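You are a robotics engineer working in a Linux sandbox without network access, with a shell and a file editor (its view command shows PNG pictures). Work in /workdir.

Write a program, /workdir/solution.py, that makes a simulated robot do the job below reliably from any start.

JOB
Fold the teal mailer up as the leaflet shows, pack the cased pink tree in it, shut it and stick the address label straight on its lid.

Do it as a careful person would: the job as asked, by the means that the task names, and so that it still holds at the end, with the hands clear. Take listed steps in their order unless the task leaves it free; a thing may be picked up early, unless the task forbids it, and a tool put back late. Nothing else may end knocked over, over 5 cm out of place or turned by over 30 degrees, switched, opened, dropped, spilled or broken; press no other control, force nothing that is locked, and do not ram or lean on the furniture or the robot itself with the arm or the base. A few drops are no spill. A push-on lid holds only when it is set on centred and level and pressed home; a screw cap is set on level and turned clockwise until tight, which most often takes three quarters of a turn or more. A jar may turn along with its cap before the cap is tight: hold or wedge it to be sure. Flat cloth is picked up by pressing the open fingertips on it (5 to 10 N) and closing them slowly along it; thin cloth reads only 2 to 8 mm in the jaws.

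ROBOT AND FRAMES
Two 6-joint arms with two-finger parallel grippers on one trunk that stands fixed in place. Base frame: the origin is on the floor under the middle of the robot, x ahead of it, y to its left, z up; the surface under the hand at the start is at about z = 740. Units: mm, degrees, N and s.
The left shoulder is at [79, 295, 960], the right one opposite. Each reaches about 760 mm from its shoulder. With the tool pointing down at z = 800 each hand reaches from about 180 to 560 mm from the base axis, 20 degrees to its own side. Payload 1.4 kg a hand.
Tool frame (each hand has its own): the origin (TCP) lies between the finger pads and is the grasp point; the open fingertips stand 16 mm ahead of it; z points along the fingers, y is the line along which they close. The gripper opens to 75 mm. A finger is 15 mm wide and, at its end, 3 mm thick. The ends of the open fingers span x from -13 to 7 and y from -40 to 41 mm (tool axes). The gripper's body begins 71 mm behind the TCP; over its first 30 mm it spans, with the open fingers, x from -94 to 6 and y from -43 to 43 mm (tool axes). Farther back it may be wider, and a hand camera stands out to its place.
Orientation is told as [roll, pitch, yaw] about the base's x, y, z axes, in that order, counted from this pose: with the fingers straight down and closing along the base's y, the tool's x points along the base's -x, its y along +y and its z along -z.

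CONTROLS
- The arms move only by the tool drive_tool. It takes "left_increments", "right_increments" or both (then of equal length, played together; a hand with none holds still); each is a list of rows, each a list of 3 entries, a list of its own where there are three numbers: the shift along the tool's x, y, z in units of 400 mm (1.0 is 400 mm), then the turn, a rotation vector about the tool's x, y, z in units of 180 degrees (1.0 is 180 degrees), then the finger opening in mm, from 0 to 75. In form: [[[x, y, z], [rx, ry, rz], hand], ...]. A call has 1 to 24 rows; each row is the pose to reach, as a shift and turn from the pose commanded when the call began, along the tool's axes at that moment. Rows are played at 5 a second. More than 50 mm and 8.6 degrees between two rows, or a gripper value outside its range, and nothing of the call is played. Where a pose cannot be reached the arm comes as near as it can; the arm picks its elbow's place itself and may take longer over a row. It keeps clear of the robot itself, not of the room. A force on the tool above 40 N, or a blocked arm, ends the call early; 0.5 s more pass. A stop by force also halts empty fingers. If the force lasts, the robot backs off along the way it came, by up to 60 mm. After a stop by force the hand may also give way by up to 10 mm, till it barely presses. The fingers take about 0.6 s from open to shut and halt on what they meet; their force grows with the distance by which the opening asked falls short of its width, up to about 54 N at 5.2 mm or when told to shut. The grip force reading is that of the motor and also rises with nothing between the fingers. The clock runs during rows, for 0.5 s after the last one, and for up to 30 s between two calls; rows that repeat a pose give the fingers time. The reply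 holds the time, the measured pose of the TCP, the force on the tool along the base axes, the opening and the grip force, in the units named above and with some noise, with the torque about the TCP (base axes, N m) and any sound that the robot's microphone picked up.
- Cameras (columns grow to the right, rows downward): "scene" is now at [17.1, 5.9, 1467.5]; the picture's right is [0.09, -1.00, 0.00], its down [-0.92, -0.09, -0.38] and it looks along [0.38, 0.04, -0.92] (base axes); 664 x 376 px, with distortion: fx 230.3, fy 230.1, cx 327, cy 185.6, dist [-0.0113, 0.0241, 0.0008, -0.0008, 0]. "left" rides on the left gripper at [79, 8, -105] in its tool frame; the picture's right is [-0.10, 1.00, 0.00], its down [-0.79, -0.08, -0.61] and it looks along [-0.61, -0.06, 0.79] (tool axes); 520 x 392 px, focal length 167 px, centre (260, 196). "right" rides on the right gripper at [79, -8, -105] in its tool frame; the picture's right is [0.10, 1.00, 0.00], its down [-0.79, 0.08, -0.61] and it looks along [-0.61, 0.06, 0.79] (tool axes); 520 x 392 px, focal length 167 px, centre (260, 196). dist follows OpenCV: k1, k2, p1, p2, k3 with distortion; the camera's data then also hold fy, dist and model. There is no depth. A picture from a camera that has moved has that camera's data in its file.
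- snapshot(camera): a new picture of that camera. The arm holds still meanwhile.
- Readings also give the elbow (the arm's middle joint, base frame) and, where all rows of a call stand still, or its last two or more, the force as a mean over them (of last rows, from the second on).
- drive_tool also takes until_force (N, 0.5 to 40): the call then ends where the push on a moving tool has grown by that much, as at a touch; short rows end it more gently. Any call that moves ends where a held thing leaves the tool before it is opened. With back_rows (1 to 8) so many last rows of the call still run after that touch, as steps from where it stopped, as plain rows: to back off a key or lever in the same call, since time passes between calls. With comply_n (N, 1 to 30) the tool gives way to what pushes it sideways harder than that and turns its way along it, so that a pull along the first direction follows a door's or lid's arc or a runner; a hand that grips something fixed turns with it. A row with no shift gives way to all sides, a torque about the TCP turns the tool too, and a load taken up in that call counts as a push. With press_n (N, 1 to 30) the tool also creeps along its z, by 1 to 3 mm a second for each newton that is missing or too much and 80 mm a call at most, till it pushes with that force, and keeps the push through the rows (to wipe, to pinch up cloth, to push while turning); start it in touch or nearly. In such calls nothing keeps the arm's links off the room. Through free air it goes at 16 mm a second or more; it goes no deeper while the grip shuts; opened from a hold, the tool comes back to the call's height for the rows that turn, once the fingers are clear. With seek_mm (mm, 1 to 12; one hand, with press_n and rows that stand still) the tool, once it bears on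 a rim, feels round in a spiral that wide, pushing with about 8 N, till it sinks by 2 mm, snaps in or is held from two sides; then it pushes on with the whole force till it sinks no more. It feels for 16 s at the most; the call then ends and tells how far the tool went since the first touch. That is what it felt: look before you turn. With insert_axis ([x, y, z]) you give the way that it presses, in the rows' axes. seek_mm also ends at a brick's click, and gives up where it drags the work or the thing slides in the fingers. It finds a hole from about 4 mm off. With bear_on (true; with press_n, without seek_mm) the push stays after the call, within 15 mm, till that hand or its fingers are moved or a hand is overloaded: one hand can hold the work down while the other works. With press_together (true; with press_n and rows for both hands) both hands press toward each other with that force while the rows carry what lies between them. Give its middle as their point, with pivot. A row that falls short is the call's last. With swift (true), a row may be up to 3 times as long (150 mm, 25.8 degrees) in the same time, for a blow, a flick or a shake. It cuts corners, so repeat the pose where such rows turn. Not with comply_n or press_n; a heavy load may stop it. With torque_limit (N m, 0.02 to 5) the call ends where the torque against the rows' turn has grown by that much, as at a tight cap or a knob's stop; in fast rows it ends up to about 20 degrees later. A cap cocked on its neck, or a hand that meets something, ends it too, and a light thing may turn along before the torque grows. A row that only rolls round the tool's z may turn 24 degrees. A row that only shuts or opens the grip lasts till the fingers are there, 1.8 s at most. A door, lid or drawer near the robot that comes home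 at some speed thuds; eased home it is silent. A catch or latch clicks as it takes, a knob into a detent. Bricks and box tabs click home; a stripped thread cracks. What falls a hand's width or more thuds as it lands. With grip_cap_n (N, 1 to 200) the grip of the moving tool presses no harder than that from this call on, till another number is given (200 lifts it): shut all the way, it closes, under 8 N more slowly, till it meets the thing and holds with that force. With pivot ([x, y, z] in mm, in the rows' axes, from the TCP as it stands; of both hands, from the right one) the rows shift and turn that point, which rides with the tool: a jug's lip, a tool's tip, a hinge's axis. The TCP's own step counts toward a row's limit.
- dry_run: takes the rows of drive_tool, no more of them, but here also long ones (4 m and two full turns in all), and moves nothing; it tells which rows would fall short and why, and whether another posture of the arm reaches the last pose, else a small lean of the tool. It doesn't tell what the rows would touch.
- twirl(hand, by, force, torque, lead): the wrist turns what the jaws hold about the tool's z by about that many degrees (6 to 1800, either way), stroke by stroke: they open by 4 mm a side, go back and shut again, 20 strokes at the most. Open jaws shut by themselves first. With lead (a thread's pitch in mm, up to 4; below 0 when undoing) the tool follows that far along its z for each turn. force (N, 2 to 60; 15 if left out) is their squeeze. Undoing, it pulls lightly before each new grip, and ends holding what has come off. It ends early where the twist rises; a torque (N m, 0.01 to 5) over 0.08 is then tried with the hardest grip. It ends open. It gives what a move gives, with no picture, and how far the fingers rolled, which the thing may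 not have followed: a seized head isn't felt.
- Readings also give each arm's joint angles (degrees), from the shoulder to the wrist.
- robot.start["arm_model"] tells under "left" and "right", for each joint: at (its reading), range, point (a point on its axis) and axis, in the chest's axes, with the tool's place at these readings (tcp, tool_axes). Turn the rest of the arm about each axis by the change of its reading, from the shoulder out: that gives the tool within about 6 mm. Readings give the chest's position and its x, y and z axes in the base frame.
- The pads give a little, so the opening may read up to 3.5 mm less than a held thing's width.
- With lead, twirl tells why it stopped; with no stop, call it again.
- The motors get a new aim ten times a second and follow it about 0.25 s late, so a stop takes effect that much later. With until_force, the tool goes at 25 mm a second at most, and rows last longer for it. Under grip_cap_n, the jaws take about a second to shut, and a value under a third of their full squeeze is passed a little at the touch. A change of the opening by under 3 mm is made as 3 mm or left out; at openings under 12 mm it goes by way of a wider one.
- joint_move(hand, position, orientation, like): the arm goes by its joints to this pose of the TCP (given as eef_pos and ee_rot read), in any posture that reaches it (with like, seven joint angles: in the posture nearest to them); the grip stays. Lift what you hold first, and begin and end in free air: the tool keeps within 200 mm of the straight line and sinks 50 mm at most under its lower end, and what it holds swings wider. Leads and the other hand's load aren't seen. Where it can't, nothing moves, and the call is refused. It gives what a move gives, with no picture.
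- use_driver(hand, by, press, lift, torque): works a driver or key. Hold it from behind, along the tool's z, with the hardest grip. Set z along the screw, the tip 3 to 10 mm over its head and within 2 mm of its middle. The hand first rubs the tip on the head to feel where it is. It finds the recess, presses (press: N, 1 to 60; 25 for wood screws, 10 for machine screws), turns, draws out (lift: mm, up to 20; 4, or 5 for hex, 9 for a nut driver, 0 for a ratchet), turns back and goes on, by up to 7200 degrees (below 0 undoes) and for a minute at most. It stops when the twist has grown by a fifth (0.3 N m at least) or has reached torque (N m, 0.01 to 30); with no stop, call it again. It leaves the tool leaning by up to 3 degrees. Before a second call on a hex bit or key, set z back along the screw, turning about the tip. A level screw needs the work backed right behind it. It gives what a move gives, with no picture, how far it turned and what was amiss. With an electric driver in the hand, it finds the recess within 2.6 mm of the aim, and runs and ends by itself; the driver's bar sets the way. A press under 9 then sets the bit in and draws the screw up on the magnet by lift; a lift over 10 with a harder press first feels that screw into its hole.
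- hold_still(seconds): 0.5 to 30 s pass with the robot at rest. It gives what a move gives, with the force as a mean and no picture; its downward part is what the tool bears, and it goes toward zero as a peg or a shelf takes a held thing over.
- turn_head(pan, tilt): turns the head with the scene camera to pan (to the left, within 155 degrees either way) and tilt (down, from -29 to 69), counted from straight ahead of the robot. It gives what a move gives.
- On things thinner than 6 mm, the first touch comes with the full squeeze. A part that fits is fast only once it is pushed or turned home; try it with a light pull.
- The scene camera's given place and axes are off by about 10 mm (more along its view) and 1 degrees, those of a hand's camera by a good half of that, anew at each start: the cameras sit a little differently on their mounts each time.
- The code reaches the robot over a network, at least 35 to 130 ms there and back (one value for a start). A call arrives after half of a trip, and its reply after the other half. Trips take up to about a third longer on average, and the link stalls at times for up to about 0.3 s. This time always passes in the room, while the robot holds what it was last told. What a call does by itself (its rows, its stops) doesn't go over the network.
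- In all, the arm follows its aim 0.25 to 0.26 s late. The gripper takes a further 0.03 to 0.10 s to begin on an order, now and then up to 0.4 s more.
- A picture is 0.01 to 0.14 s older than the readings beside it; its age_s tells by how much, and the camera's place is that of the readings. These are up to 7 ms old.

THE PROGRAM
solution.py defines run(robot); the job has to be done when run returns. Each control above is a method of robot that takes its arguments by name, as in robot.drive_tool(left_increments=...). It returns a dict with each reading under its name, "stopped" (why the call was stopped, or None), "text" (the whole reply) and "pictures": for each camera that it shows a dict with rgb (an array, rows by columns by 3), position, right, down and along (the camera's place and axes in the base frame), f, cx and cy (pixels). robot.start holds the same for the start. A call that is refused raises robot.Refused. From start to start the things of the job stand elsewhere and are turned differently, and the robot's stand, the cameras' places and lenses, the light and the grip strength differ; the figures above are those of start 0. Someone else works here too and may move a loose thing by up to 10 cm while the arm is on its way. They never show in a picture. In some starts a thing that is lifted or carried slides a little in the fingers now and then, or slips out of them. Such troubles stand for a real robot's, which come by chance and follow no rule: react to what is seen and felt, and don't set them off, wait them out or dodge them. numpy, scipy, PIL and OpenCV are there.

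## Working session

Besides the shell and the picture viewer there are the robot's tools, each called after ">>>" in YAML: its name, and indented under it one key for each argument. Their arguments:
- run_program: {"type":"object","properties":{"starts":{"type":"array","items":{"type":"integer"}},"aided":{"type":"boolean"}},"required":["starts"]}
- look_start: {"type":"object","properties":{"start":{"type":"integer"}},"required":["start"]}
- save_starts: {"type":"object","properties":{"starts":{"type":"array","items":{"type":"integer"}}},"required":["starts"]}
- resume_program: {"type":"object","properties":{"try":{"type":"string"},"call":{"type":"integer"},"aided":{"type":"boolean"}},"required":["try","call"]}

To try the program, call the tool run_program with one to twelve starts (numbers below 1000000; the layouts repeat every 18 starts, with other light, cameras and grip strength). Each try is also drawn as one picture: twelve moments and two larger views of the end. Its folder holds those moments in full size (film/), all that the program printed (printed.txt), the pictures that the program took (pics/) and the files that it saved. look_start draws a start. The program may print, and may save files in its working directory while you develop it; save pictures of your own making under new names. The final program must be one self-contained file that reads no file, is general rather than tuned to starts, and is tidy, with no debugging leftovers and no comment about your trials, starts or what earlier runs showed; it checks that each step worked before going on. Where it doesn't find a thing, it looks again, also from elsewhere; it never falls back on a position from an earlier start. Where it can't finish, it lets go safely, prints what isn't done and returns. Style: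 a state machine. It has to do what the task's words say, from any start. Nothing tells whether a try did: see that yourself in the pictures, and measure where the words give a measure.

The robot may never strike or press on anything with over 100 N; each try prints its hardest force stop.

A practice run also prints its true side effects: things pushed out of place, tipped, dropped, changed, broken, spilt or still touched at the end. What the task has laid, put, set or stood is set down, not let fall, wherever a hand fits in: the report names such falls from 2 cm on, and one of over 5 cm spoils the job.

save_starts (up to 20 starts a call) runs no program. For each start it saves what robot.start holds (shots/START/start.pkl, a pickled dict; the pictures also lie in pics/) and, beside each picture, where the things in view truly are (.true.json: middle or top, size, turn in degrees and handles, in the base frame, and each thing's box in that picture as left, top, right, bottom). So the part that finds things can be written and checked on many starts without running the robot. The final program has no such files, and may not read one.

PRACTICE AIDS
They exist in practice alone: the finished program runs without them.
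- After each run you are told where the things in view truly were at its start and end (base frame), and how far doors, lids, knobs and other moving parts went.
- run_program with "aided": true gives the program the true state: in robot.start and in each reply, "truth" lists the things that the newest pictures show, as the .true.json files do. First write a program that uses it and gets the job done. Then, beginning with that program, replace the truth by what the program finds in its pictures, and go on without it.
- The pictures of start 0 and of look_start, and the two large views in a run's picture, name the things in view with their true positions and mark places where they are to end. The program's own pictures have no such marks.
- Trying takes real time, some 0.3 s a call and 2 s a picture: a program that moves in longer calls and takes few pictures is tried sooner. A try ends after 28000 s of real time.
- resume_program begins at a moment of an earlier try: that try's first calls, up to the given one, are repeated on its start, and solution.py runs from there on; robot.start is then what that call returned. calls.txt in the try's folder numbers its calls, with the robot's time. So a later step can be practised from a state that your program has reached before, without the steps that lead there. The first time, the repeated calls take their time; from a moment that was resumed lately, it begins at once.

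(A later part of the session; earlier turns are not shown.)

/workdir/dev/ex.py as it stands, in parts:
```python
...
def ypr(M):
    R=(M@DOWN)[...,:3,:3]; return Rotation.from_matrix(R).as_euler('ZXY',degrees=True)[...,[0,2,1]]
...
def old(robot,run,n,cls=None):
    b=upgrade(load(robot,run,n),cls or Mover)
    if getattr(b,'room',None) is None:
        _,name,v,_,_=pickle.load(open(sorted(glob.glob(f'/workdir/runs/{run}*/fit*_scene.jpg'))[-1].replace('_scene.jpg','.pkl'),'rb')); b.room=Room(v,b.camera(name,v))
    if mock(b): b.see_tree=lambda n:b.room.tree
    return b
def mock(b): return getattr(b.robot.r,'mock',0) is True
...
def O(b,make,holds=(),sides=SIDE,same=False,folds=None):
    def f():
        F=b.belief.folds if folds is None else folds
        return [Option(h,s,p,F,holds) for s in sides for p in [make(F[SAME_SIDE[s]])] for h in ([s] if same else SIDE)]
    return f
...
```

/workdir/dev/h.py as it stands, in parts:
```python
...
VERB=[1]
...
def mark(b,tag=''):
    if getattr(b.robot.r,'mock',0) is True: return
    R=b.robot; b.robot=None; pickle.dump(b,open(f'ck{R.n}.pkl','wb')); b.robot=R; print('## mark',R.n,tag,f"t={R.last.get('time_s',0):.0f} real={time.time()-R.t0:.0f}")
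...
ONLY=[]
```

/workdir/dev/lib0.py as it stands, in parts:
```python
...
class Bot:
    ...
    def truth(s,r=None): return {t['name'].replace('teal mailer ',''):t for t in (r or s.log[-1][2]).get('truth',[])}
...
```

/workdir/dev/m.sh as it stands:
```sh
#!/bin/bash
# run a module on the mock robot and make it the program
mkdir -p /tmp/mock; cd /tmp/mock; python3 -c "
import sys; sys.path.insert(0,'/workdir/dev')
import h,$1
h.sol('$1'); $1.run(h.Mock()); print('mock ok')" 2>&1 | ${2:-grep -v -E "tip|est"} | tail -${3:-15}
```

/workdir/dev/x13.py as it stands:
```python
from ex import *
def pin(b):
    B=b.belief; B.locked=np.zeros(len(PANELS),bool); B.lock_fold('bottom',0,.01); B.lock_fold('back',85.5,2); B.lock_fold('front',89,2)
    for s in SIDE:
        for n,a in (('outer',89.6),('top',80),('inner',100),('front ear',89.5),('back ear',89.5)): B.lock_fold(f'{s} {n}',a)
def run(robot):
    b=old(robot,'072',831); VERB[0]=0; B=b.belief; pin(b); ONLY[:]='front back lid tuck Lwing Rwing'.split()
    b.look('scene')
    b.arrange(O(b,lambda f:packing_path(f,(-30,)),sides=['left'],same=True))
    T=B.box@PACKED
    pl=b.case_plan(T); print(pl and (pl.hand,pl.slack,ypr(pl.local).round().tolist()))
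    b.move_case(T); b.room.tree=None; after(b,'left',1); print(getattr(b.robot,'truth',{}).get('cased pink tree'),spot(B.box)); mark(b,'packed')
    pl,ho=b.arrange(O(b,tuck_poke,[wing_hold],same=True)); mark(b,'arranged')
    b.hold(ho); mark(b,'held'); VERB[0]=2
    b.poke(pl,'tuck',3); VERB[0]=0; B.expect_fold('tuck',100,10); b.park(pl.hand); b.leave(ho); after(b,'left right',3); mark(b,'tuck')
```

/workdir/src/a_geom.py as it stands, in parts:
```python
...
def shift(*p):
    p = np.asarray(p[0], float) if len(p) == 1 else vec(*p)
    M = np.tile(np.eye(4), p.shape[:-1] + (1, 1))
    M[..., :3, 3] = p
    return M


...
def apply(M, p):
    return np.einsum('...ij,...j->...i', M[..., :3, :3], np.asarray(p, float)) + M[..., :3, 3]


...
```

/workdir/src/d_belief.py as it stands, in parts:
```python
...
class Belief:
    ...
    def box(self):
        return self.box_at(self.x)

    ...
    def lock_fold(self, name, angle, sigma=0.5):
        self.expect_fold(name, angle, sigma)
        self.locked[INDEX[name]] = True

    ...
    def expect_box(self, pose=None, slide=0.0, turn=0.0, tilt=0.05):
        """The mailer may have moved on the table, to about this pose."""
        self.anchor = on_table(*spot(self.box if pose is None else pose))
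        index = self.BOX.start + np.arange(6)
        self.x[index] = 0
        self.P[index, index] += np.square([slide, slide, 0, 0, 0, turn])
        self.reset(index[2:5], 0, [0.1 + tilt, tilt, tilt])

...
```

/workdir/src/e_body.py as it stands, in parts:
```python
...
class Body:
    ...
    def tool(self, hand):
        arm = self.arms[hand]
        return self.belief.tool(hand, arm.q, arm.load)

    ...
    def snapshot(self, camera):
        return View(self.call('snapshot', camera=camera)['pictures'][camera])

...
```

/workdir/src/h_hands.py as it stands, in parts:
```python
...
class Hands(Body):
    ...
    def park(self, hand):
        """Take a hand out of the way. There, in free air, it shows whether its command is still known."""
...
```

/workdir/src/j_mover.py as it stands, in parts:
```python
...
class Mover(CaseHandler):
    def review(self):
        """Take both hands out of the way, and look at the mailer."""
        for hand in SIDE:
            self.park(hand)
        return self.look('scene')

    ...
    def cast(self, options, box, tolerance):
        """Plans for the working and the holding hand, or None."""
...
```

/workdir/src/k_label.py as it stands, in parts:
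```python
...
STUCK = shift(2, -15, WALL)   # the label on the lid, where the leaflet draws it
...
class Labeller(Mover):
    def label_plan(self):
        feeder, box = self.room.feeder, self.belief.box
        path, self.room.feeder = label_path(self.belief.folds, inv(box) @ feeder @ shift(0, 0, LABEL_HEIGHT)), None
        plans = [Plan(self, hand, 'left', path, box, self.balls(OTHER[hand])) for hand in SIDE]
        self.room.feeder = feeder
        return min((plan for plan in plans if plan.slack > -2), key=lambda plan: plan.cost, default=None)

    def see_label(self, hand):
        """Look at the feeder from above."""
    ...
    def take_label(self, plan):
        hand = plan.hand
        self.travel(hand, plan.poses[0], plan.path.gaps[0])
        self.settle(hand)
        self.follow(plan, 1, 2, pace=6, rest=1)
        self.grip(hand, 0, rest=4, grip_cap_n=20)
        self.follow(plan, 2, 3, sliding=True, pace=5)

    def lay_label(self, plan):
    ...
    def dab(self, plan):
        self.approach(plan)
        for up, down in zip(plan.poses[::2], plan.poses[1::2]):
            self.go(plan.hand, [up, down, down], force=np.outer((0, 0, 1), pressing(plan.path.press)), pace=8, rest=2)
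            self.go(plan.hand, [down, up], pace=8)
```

```bash
cd /workdir; cat > dev/x22.py <<'E'
from x13 import *
from k_label import *
import ex
def lab(b,t,cams=('scene',)):
    for c in cams: b.snapshot(c)
    if not mock(b): l=b.robot.truth['address label']; print(b.robot.n,t,l['centre'],l['yaw'],l['tilt'],l['foot_top_z'],b.robot.truth['teal mailer lid']['centre'],b.robot.truth['teal mailer lid']['now'])
def shut(robot):
    b=old(robot,'092',1065,Labeller); B=b.belief; B.lock_fold('lid',90.5,1); B.lock_fold('back',90.5,1); B.lock_fold('tuck',89,1); [B.lock_fold(s+' wing',89) for s in SIDE]; B.expect_box(None,3,2)
    return b
def run(robot):
    b=shut(robot); B=b.belief; VERB[0]=1; ONLY[:]=['lid']; b.review(); F=b.see_label('right'); b.room.feeder=b.room.feeder if mock(b) else F; pl=b.label_plan(); b.take_label(pl); lab(b,'taken',('right',)); mark(b,'taken'); h=pl.hand; print(h,pl.slack,ypr(pl.local[[1,5]]).round().tolist())
    Labeller.lag=lambda s,h,d: lab(s,f'tip {apply(inv(B.box@STUCK)@s.tool(h),TIP)} gap {s.arms[h].opening}',(h,))
    b.lay_label(pl); lab(b,'laid'); mark(b,'laid')
    pl,_=b.cast(O(b,dab_path,sides=['left'])(),B.box,-2); print(pl.hand,ypr(pl.local[1]))
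    b.dab(pl); b.go(pl.hand,shift(0,0,50)@b.aim(pl.hand)); lab(b,'dabbed',(pl.hand,)); b.park(pl.hand); lab(b,'end'); mark(b,'end')
E
dev/m.sh x22 "grep -v est" 30; cat src/dd_room.py; sed -n 230,260p src/c_sight.py
```

```text
  MOCK clear right [103.   -4.5  59.9  90.4 487.8]
  MOCK clear right [103.   -4.7  59.9  90.4 487.8]
right 4.510714377856857 [[98.0, 15.0, -65.0], [90.0, 15.0, -45.0]]
right [-0.  0.  0.]
mock ok
from functools import cached_property
from scipy import ndimage
from d_belief import *

# ---------------------------------------------------------------------------
# The other things on the table
# ---------------------------------------------------------------------------

CASE = np.array([100.0, 52.0, 41.0])
LABEL, LABEL_HEIGHT = np.array([86.0, 56.0]), 75.0


def grid(*axes):
    return vec(*[g.ravel() for g in np.meshgrid(*axes, indexing='ij')])


def outline(half_x, half_y, z, count=8):
    t = np.linspace(-0.9, 0.9, count)
    return np.vstack([grid(t * half_x, (-half_y, half_y), [z]), grid((-half_x, half_x), t * half_y, [z])])


class Tints:
    """Maps of how much each pixel of a picture has of a quality."""

    def __init__(self, view):
        self.view = view
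        self.red, self.green, self.blue = np.moveaxis(view.rgb / np.maximum(view.light, 25)[..., None], 2, 0)

    @cached_property
    def pink(self):
        return np.clip(np.minimum(4 * (self.red - self.green), 8 * (self.blue - self.green) + 0.8), 0, 1)

    @cached_property
    def brown(self):
        return np.clip(np.minimum(3 * (self.red - self.blue) - 0.3, 8 * (self.green - self.blue)), 0, 1)

    @cached_property
    def teal(self):
        return np.clip(4 * (np.minimum(self.green, self.blue) - self.red) - 0.4, 0, 1)

    @cached_property
    def gaudy(self):
        """Coloured, but neither teal nor green."""
        return np.clip(5 * (np.maximum(self.red, self.blue - 0.2) - np.minimum(self.green, self.blue)) - 0.8, 0, 1)

    @cached_property
    def bright(self):
        """The logarithm of the brightness; teal does not count as dark."""
        return np.log(self.view.light + 1.5 * np.maximum(self.view.teal - 8, 0) + 10)

    @cached_property
    def line(self):
        """Darker than both its sides."""
        around = cv2.morphologyEx(self.view.light, cv2.MORPH_CLOSE, np.ones((7, 7), np.uint8))
        return np.clip(2 * (1 - self.view.light / np.maximum(around, 20)), 0, 1)


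class Pattern:
    """How a thing looks: parts of (tint, weight, points in its frame), and the score that makes it sure."""

    def __init__(self, enough, *parts):
        self.enough, self.parts = enough, parts

    def score(self, tints, camera, poses):
        total = 0
        for tint, weight, points in self.parts:
            pixels = tints.view.project(camera, carry(poses, points))
            values = ndimage.map_coordinates(getattr(tints, tint), pixels.T[::-1], order=1, mode='nearest')
            total = total + weight * values.mean(0) - (~tints.view.shows(pixels, 0)).mean(-1) * 0.3
        return total

    def find(self, tints, camera, spots, step=(8, 8, 10)):
        """The best pose on the table near any of the spots (x, y, yaw), or None."""
        if not len(spots):
            return None
        scores = np.concatenate([self.score(tints, camera, on_table(*part.T))
                                 for part in np.array_split(spots, 1 + len(spots) // 5000)])
        best = spots[np.argsort(scores)[-12:]]
        around = grid(*3 * [(0, -1, 1)]) * step
        for scale in np.repeat((0.5, 0.25, 0.12, 0.05), 3):
            tries = best[:, None] + scale * around
            scores = self.score(tints, camera, on_table(*tries.reshape(-1, 3).T)).reshape(len(best), -1)
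            best = tries[np.arange(len(best)), scores.argmax(1)]
        self.last = scores.max()
        return on_table(*best[scores.max(1).argmax()]) if scores.max() > self.enough else None


def label_edges(reach):
    return [('bright', 0.5, outline(*(LABEL / 2 - reach), LABEL_HEIGHT)),
            ('bright', -0.5, outline(*(LABEL / 2 + reach), LABEL_HEIGHT))]


TREE = Pattern(1.0, ('pink', 0.8, grid((14, 24, 34), (-10, 0, 10), [24])),
               ('brown', 0.8, grid((-37, -31), (-10, 0, 10), [22])), ('line', 1.2, outline(48.5, 24.5, 3, 12)),
               ('gaudy', -1.5, outline(62, 40, 20)), ('gaudy', -0.7, grid((-15, -5), (-14, 14), [22])))
FEEDER = Pattern(0.6, *label_edges(4), ('bright', 0.5, grid((-30, 0, 30), (-15, 15), [LABEL_HEIGHT])),
                 ('bright', -0.25, grid((58, 88), (-45, 0, 45), [LABEL_HEIGHT])),
                 ('bright', -0.25, grid((0, 30), (-45, 45), [LABEL_HEIGHT])),
                 ('teal', -1, outline(55, 40, LABEL_HEIGHT)))
LABEL_ON_FEEDER = Pattern(0.4, *label_edges(1.2), *label_edges(3))
LEAFLET = Pattern(0.6, ('bright', 1, grid([5], np.linspace(-200, 200, 21), [3])),
                  ('bright', -1, grid([-6], np.linspace(-200, 200, 21), [0])),
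                  ('teal', 0.4, grid((30, 40), (90, 105, 120), [45])),
                  ('teal', 0.4, grid((25, 45), (-65, -85, -140), [45])),
                  ('teal', -2, grid((-5, 5), np.linspace(-200, 200, 21), [3])),
                  ('teal', -1, grid((30, 40), (-190, -20, 20, 190), [45])))


def block(pose, low, high):
    """The planes that bound a box."""
    return np.c_[np.vstack([np.eye(3), -np.eye(3)]), np.r_[-np.array(high), low]] @ inv(pose)


def find_tree(view, camera):
    tints, cells = Tints(view), grid(np.arange(150, 800, 7.0), np.arange(-450, 560, 7.0), [TABLE + 24])
    pixels = view.project(camera, cells)
    seen = view.shows(pixels) & (apply(inv(camera), cells)[:, 2] > 20)
    crowns = cells[seen & (sample(cv2.blur(tints.pink, (5, 5)), pixels[None])[0] > 0.3), None]
    yaws = np.arange(0, 360, 10)
    return TREE.find(tints, camera, vec(crowns[..., 0] - 24 * cosd(yaws), crowns[..., 1] - 24 * sind(yaws),
                                        yaws).reshape(-1, 3))


class Room:
    """What stands on the table, from a picture of the scene. Things that were not found are None."""

    CELL = 4.0

    def __init__(self, view, camera):
        tints = Tints(view)
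        self.tree = find_tree(view, camera)
        self.feeder = FEEDER.find(tints, camera, grid(np.arange(220, 760, 10.0), np.arange(-520, 520, 10.0),
                                                      np.arange(-60, 61, 15)))
        self.leaflet = LEAFLET.find(tints, camera, grid(np.arange(520, 860, 6.0), np.arange(-240, 241, 20.0),
                                                        np.arange(-30, 31, 2)), (6, 20, 2))
        xs, ys = np.arange(0, 900, self.CELL), np.arange(-800, 800, self.CELL)
        cells = grid(xs, ys, [TABLE]).reshape(len(xs), len(ys), 3)
        brown, teal, gaudy = (top_view(view, camera, image, cells)[0] for image in (tints.brown, tints.teal, tints.gaudy))
        middle = (abs(cells[..., 1]) < 300) & (teal < 0.3)
        floor = ((brown > 0.3) & middle).sum(1) > 0.6 * middle.sum(1)
        self.edge = max([185.0, *xs[floor & (xs < 450)]])
        clutter = (gaudy > 0.3) & (cells[..., 0] > self.edge + 8) & (cells[..., 0] < 760)
        if self.tree is not None:
            clutter &= (abs(apply(inv(self.tree), cells)[..., :2]) > CASE[:2] / 2 + 22).any(-1)
        low = ndimage.binary_opening(ndimage.binary_closing(clutter, np.ones((2, 2))), np.ones((5, 5)))
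        tall = ndimage.binary_opening(clutter & (brown > 0.3), np.ones((16, 12)))
        self.clutter = [(self.CELL * ndimage.distance_transform_edt(~mask) - 4, TABLE + height)
                        for mask, height in ((low, 68), (tall, 220)) if mask.any()]

    def obstacles(self, points, tree=True):
        """Distance of points from the things on the table."""
        bodies = []
        if self.feeder is not None:
            bodies += [block(self.feeder, (-22, -60, 0), (102, 60, 77)), block(self.feeder, (-45, -30, 68), (0, 30, 77))]
        if self.leaflet is not None:
            bodies.append(block(self.leaflet @ spin(0, 33, 0), (-3, -230, -99), (300, 230, 420)))
        if tree and self.tree is not None:
            bodies.append(block(self.tree, (-52, -28, 0), (52, 28, 42)))
        result = np.full(points.shape[:-1], 999.0)
        for planes in bodies:
            result = np.minimum(result, (points @ planes[:, :3].T + planes[:, 3]).max(-1))
        for field, top in self.clutter:
            i, j = np.moveaxis(np.clip(np.rint((points[..., :2] + (0, 800)) / self.CELL).astype(int), 0,
                                       np.array(field.shape) - 1), -1, 0)
            result = np.minimum(result, np.hypot(np.maximum(field[i, j], 0), np.maximum(points[..., 2] - top, 0)))
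        return result

def top_view(view, camera, image, cells, height=TABLE):
    """An image laid flat on a level plane, and where the picture covers it."""
    pixels = view.project(camera, vec(cells[..., 0], cells[..., 1], height))
    return sample(image, pixels), view.shows(pixels, 1)


def find_blank(view, camera, hidden):
    """Pose of the flat blank: its outline is tried at every place and turn on a top view."""
    cell = 5.0
    cells = vec(*np.meshgrid(np.arange(-150, 1000, cell), np.arange(-650, 650, cell), indexing='ij'))
    share, covered = top_view(view, camera, view.teal / np.maximum(view.light, 20), cells)
    unseen = ~covered | hidden(vec(cells[..., 0], cells[..., 1], TABLE).reshape(-1, 3)).reshape(covered.shape)
    evidence = np.where(unseen, 0, np.where(share > 0.4, 1, -1)).astype(np.float32)
    best = (-np.inf, None)
    for yaw in range(-180, 180, 2):
        stencil = np.zeros((131, 131), np.uint8)
        for panel in PANELS:
            corners = carry(spin(0, 0, yaw), panel.corners)[:, 1::-1] / cell + 65
            cv2.fillConvexPoly(stencil, np.rint(16 * corners).astype(np.int32), 1, shift=4)
        stencil = 2.0 * stencil - cv2.dilate(stencil, np.ones((7, 7), np.uint8))
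        score = cv2.matchTemplate(evidence, stencil.astype(np.float32), cv2.TM_CCORR) / abs(stencil).sum()
        i, j = np.unravel_index(score.argmax(), score.shape)
        best = max(best, (score[i, j], on_table(*cells[i + 65, j + 65], yaw)), key=lambda b: b[0])
    return best
```

>>> resume_program:
  try: "092_start8"
  call: 1065
  aided: true

```text
start 8: the program ran to its end; ended at 1908 s after 64 calls; force stops 0; side effects: none; picture: runs/093_start8/film.png
truly, at the start (base frame, mm): teal mailer middle [401.0, 14.0, 741.0], turned -96.0 degrees; cased pink tree middle [578.0, 191.0, 760.0], turned 142.0 degrees; teal mailer inside top [405.0, 14.0, 743.0], turned -96.0 degrees; address label middle [566.0, -280.0, 815.0], turned -73.0 degrees; orange carnelian tree middle [371.0, 485.0, 772.0], turned -90.0 degrees; yellow citrine tree middle [406.0, 425.0, 772.0], turned -90.0 degrees; purple amethyst tree middle [451.0, 485.0, 772.0], turned -90.0 degrees; blue sodalite tree middle [486.0, 425.0, 772.0], turned -90.0 degrees; stepped side middle [483.0, 551.0, 850.0], turned -90.0 degrees; stepped side middle [483.0, 599.0, 850.0], turned -90.0 degrees; slotted block middle [484.0, 575.0, 750.0], turned -90.0 degrees; green aventurine tree middle [536.0, 485.0, 772.0], turned -90.0 degrees; new roller middle [531.0, -750.0, 766.0], turned -90.0 degrees; roller cradle middle [531.0, -745.0, 752.0], turned -90.0 degrees; red garnet tree middle [571.0, 425.0, 772.0], turned -90.0 degrees; teal mailer left inner wall middle [421.0, 195.0, 741.0], turned to 0.0 degrees (shut 90.0, open 0.0)
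truly, at the end (base frame, mm): address label middle [359.0, -29.0, 799.0], turned -79.0 degrees; orange carnelian tree middle [371.0, 485.0, 772.0], turned -90.0 degrees; yellow citrine tree middle [406.0, 425.0, 772.0], turned -90.0 degrees; purple amethyst tree middle [451.0, 485.0, 772.0], turned -90.0 degrees; blue sodalite tree middle [486.0, 425.0, 772.0], turned -90.0 degrees; stepped side middle [483.0, 551.0, 850.0], turned -90.0 degrees; stepped side middle [483.0, 599.0, 850.0], turned -90.0 degrees; green aventurine tree middle [536.0, 485.0, 772.0], turned -90.0 degrees; slotted block middle [484.0, 575.0, 750.0], turned -90.0 degrees; red garnet tree middle [571.0, 425.0, 772.0], turned -90.0 degrees; teal mailer right wall top middle [369.0, -98.0, 800.0], turned to 80.5 degrees (shut 90.0, open 0.0); teal mailer right outer wall middle [370.0, -101.0, 771.0], turned to 89.6 degrees (shut 90.0, open 0.0); teal mailer right inner wall middle [368.0, -94.0, 772.0], turned to 98.7 degrees (shut 90.0, open 0.0); label feeder middle [604.0, -269.0, 777.0], turned -73.0 degrees; teal mailer left wall top middle [338.0, 70.0, 800.0], turned to 79.1 degrees (shut 90.0, open 0.0); teal mailer left outer wall middle [338.0, 73.0, 771.0], turned to 89.6 degrees (shut 90.0, open 0.0)
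truly, parts that move: teal mailer left inner wall turns from 90 (shut) to 0 (open) degrees: 0 at the start, 0 to 100.1 on the way, 100 at the end; teal mailer right lid wing turns from 90 (shut) to 0 (open) degrees: 0.5 at the start, 0.5 to 154.1 on the way, 89 at the end; teal mailer right wall top turns from 90 (shut) to 0 (open) degrees: 80.5 at the start, 80.5 to 80.5 on the way, 80.5 at the end; teal mailer left lid wing turns from 90 (shut) to 0 (open) degrees: 86.4 at the start, 86.4 to 89 on the way, 89 at the end; teal mailer tuck flap turns from 90 (shut) to 0 (open) degrees: 73.9 at the start, 73.9 to 120 on the way, 88.6 at the end; teal mailer lid turns from 90 (shut) to 0 (open) degrees: -0.2 at the start, -1 to 91 on the way, 91 at the end; teal mailer left wall top turns from 90 (shut) to 0 (open) degrees: 79.1 at the start, 79.1 to 79.1 on the way, 79.1 at the end; teal mailer front wall turns from 90 (shut) to 0 (open) degrees: 89.8 at the start, 88.9 to 89.8 on the way, 88.9 at the end
   fit 1066 scene 0.95 124
1066  |
1079 taken [537.0, -286.0, 869.0] -73.0 31 [847.0, 891.0] [354.0, -14.0, 797.0] 91.0
## mark 1079 taken t=1829 real=20
right 4.509157979132738 [[96.0, 15.0, -65.0], [90.0, 15.0, -45.0]]
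   fit 1081 right 0.89 116
1081  | lid 91
1088 tip [-25.9   0.8   8.4] gap 0.4 [363.0, -28.0, 808.0] -79.0 2 [798.0, 819.0] [354.0, -14.0, 797.0] 91.0
   fit 1091 left 0.84 107
1091  | lid 91
1095 tip [-26.1   3.4   8. ] gap 0.4 [363.0, -28.0, 808.0] -79.0 2 [798.0, 819.0] [354.0, -14.0, 797.0] 91.0
1097 tip [-29.5   1.    2.4] gap 12.4 [360.0, -28.0, 803.0] -79.0 2 [798.0, 808.0] [354.0, -14.0, 797.0] 91.0
1099 tip [-53.5   1.    2.8] gap 12.2 [359.0, -29.0, 800.0] -79.0 2 [798.0, 801.0] [354.0, -14.0, 797.0] 91.0
1101 tip [-75.8  -1.6  20.1] gap 12.4 [359.0, -29.0, 800.0] -79.0 2 [798.0, 801.0] [354.0, -14.0, 797.0] 91.0
1105 laid [359.0, -29.0, 800.0] -79.0 2 [798.0, 801.0] [354.0, -14.0, 797.0] 91.0
## mark 1105 laid t=1872 real=88
right [-0.  0.  0.]
   fit 1108 right 0.84 115
1108  | lid 91
1127 dabbed [359.0, -29.0, 799.0] -79.0 2 [797.0, 801.0] [354.0, -14.0, 797.0] 91.0
1129 end [359.0, -29.0, 799.0] -79.0 2 [797.0, 801.0] [354.0, -14.0, 797.0] 91.0
## mark 1129 end t=1908 real=116
```

View /workdir/runs/093_start8/film.png

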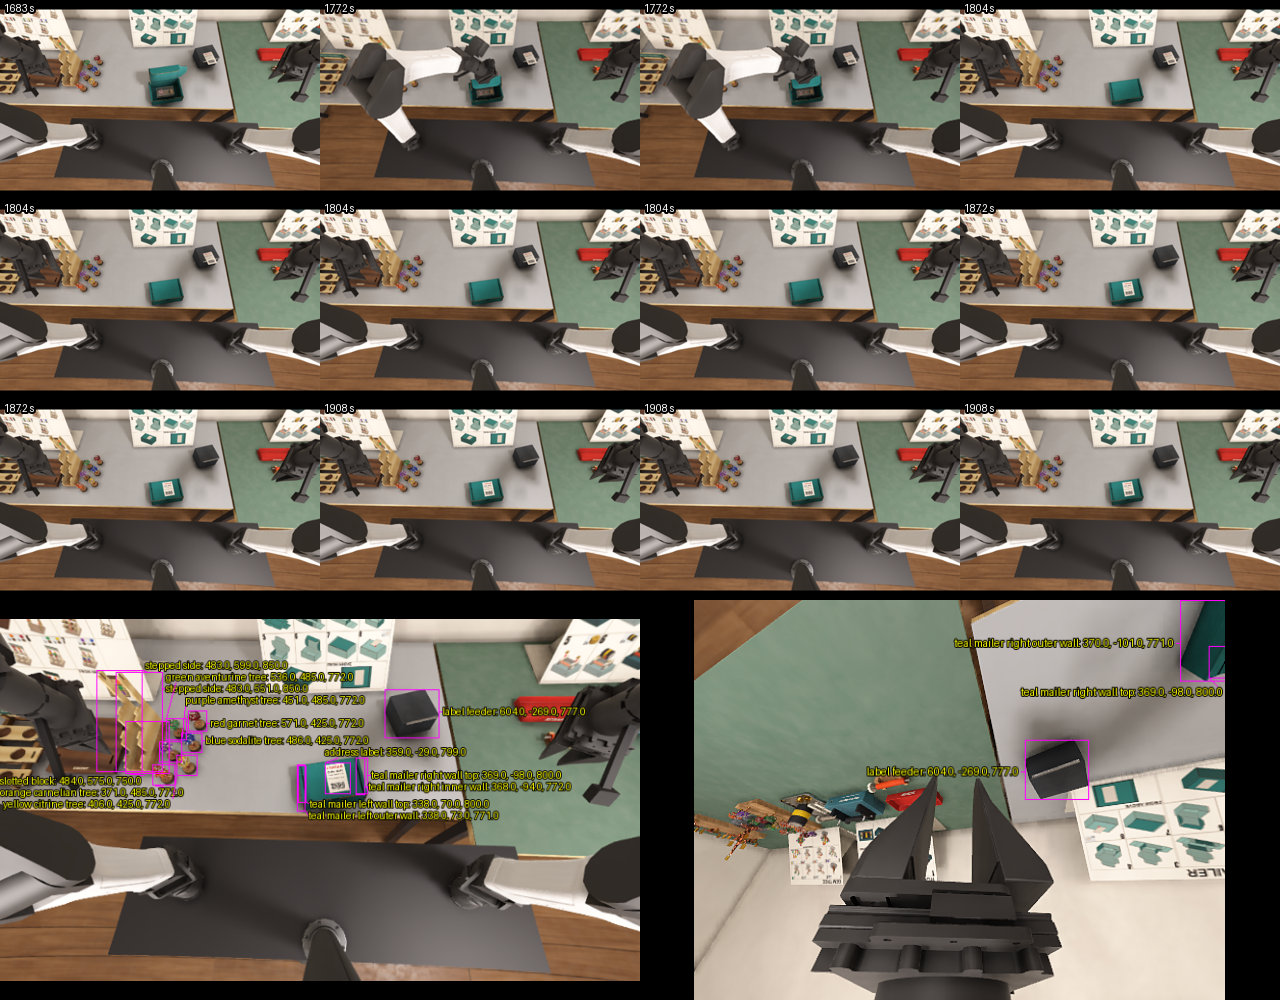

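```bash
cd /workdir; cat dev/x7.py dev/x8.py dev/x9.py dev/x10.py dev/x11.py dev/x12.py; ls runs/093_start8/pics/*png | tr '\n' ' '
```

```text
from ex import *
def run(robot):
    b=old(robot,'047',212); VERB[0]=0; B=b.belief; h='left'
    print(spot(b.room.tree),spot(b.room.feeder),spot(b.room.leaflet),b.room.edge)
    for P in b.lay_bys()[::5]:
        print('try',spot(P))
        if b.case_plan(P): break
    b.move_case(P); b.park('left'); snap(b); print(b.robot.truth.get('cased pink tree')); mark(b,'parked')
    VERB[0]=2
    for last in (138,125,110,95,80):
        p=back_roll(b.folds(h),last)
        if Plan(b,h,h,p,B.box,NOBODY).slack>=0: break
    print('last',last)
    pl,ho=holder(b,h,p)
    b.hold(ho); b.roll(pl,lever=58); b.let_go(ho.hand)
    after(b,'left right',4,back=(rest_angle(last),8),lid=(3,5),left_wing=(5,8)); mark(b,'back')
from ex import *
def run(robot):
    b=old(robot,'050',277); VERB[0]=0; B=b.belief
    steer(b,(380,-60,20))
    pl=best(b,opts(b,lambda f:back_roll(f,140)))
    ho=holder2(b,pl); b.hold(ho); b.roll(pl,'back',3.4); b.let_go(ho.hand)
    after(b,'left right',3,back=(80,8),lid=(3,5),left_wing=(5,8)); mark(b,'back')
    steer(b,(380,60,0)); mark(b,'steered'); VERB[0]=2
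    for w in ('back','front'):
        pl=best(b,opts(b,lambda f:ear_poke(f,w),['left'])); ho=holder2(b,pl)
        b.hold(ho); b.poke(pl,f'left {w} ear',1.8); b.let_go(ho.hand)
        after(b,'left right',2,**{f'left_{w}_ear':(80,10)}); mark(b,w)
from ex import *
def run(robot):
    b=old(robot,'058',571); VERB[0]=0; B=b.belief; CAMS[:]=['scene','right']; ONLY[:]='front back Lfear Lbear Louter Ltop Linner'.split(); h='left'; o='right'; D=np.array([0,0,-1.])
    for w in ('front','back'):
        pl=plan(b,h,wall_poke(b.folds(h),w)); b.approach(pl); VERB[0]=2
        b.strive(h,pl.poses[1:],0,[0,2],4); b.wait(20); b.go(h,pl.poses[0]); b.lag(h,D); VERB[0]=0; B.expect_fold(w,81,3)
    mark(b,'nudged')
    pl=plan(b,h,side_close(b.folds(h))); gaps=pl.path.gaps; inw=-B.box[:3,1]
    b.approach(pl); b.follow(pl,1,3,pace=10); VERB[0]=2
    a=pl.path.folds[:,INDEX['left outer']]; T=sind(a)[:,None]*inw-cosd(a)[:,None]*D
    b.arms[h].contact=finger_corner(1,75)
    b.strive(h,pl.poses[3:7],75,1.8,4,T[3:7]); b.grip(h,75,rest=0,grip_cap_n=25)
    b.follow(pl,7,10,force=1.5*inw,pace=8,turn=4,rest=2); b.lag(h,D); mark(b,'over')
    extra=0
    for i,f in zip(range(10,len(gaps)),(1,2,2,1.5,1,1)):
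        for k in range(4):
            b.follow(pl,i,i+1,gap=gaps[i-1] if k==0 and i>11 else gaps[i],force=.8*inw+(f+extra)*D,pace=8,turn=4,rest=2); lag,miss=b.lag(h,D); extra=np.clip(extra+.8*miss,-f,8)
            if lag<3 and (k or i<=11): break
    mark(b,'closed')
    b.grip(h,0,rest=8); b.lag(h,D); b.wait(5); b.lag(h,D)
    mark(b,'end')
from ex import *
def run(robot):
    b=old(robot,'025',39); VERB[0]=0; B=b.belief; ONLY[:]='Louter Ltop Linner Router Rtop Rinner'.split()
    for h in ('left','right','left'):
        pl=best(b,opts(b,side_pinch,[h],None,[h])); print(b.pinch(pl)); b.snapshot(h); tr(b)
        B.expect_fold(f'{h} top',18,8); B.expect_fold(f'{h} inner',5,8); B.expect_box(None,2,1); b.look(h); b.park(h); b.look('scene'); print(B.folds)
from ex import *
LOCK=lambda s:{f'{s}_outer':(90,1),f'{s}_top':(80,2),f'{s}_inner':(100,2),'front':(85,2),'back':(85,2),f'{s}_front_ear':(90,1),f'{s}_back_ear':(90,1)}
def side(b,s):
    B=b.belief; S=s[0].upper(); ONLY[:]=f'front back {S}fear {S}bear {S}outer {S}top {S}inner'.split(); CAMS[:]=['scene']
    pl,ho=both(b,opts(b,top_roll,[s],None,[s]),firm=True); b.hold(ho); b.roll_top(pl)
    B.expect_fold(f'{s} outer',26,6); B.expect_fold(f'{s} top',57,5); B.expect_fold(f'{s} inner',14,5); b.look(s); b.look('scene'); tr(b); mark(b,'rolled')
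    pl=plan(b,s,side_close(b.folds(s))); VERB[0]=2; CAMS[:]=['scene']
    ok=b.close_side(pl); print(ok); VERB[0]=0; b.park(s); b.leave(ho); after(b,'left right',2,**LOCK(s)); mark(b,s); return ok or mock(b)
def run(robot):
    b=old(robot,'069',612); VERB[0]=0; B=b.belief; ONLY[:]='front back Lfear Lbear Rfear Rbear'.split()
    for w in ():
        B.expect_fold(w,79,2)
        pl,ho=both(b,opts(b,lambda f:wall_poke(f,w,97,70)))
        b.hold(ho); b.poke(pl,w,3); b.leave(ho)
        after(b,'left right',2,**{w:(85,3)})
    mark(b,'nudged')
    steer(b,(380,-25,-8))
    if side(b,"left"): steer(b,(400,10,8)); side(b,"right")
from x11 import *
def run(robot):
    b=old(robot,'071',780); B=b.belief; s='right'; S='R'; ONLY[:]=f'front back {S}fear {S}bear {S}outer {S}top {S}inner'.split()
    pl=plan(b,s,side_close(b.folds(s))); VERB[0]=2
    ok=b.close_side(pl); print(ok); VERB[0]=0; b.park(s); b.release('left'); after(b,'left right',2,**LOCK(s)); mark(b,s)
runs/093_start8/pics/1148_scene.png runs/093_start8/pics/1149_scene.png runs/093_start8/pics/1152_right.png runs/093_start8/pics/1162_right.png runs/093_start8/pics/1164_right.png runs/093_start8/pics/1171_right.png runs/093_start8/pics/1174_left.png runs/093_start8/pics/1178_right.png runs/093_start8/pics/1180_right.png runs/093_start8/pics/1182_right.png runs/093_start8/pics/1184_right.png runs/093_start8/pics/1188_scene.png runs/093_start8/pics/1191_right.png runs/093_start8/pics/1210_right.png runs/093_start8/pics/1212_scene.png 
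```

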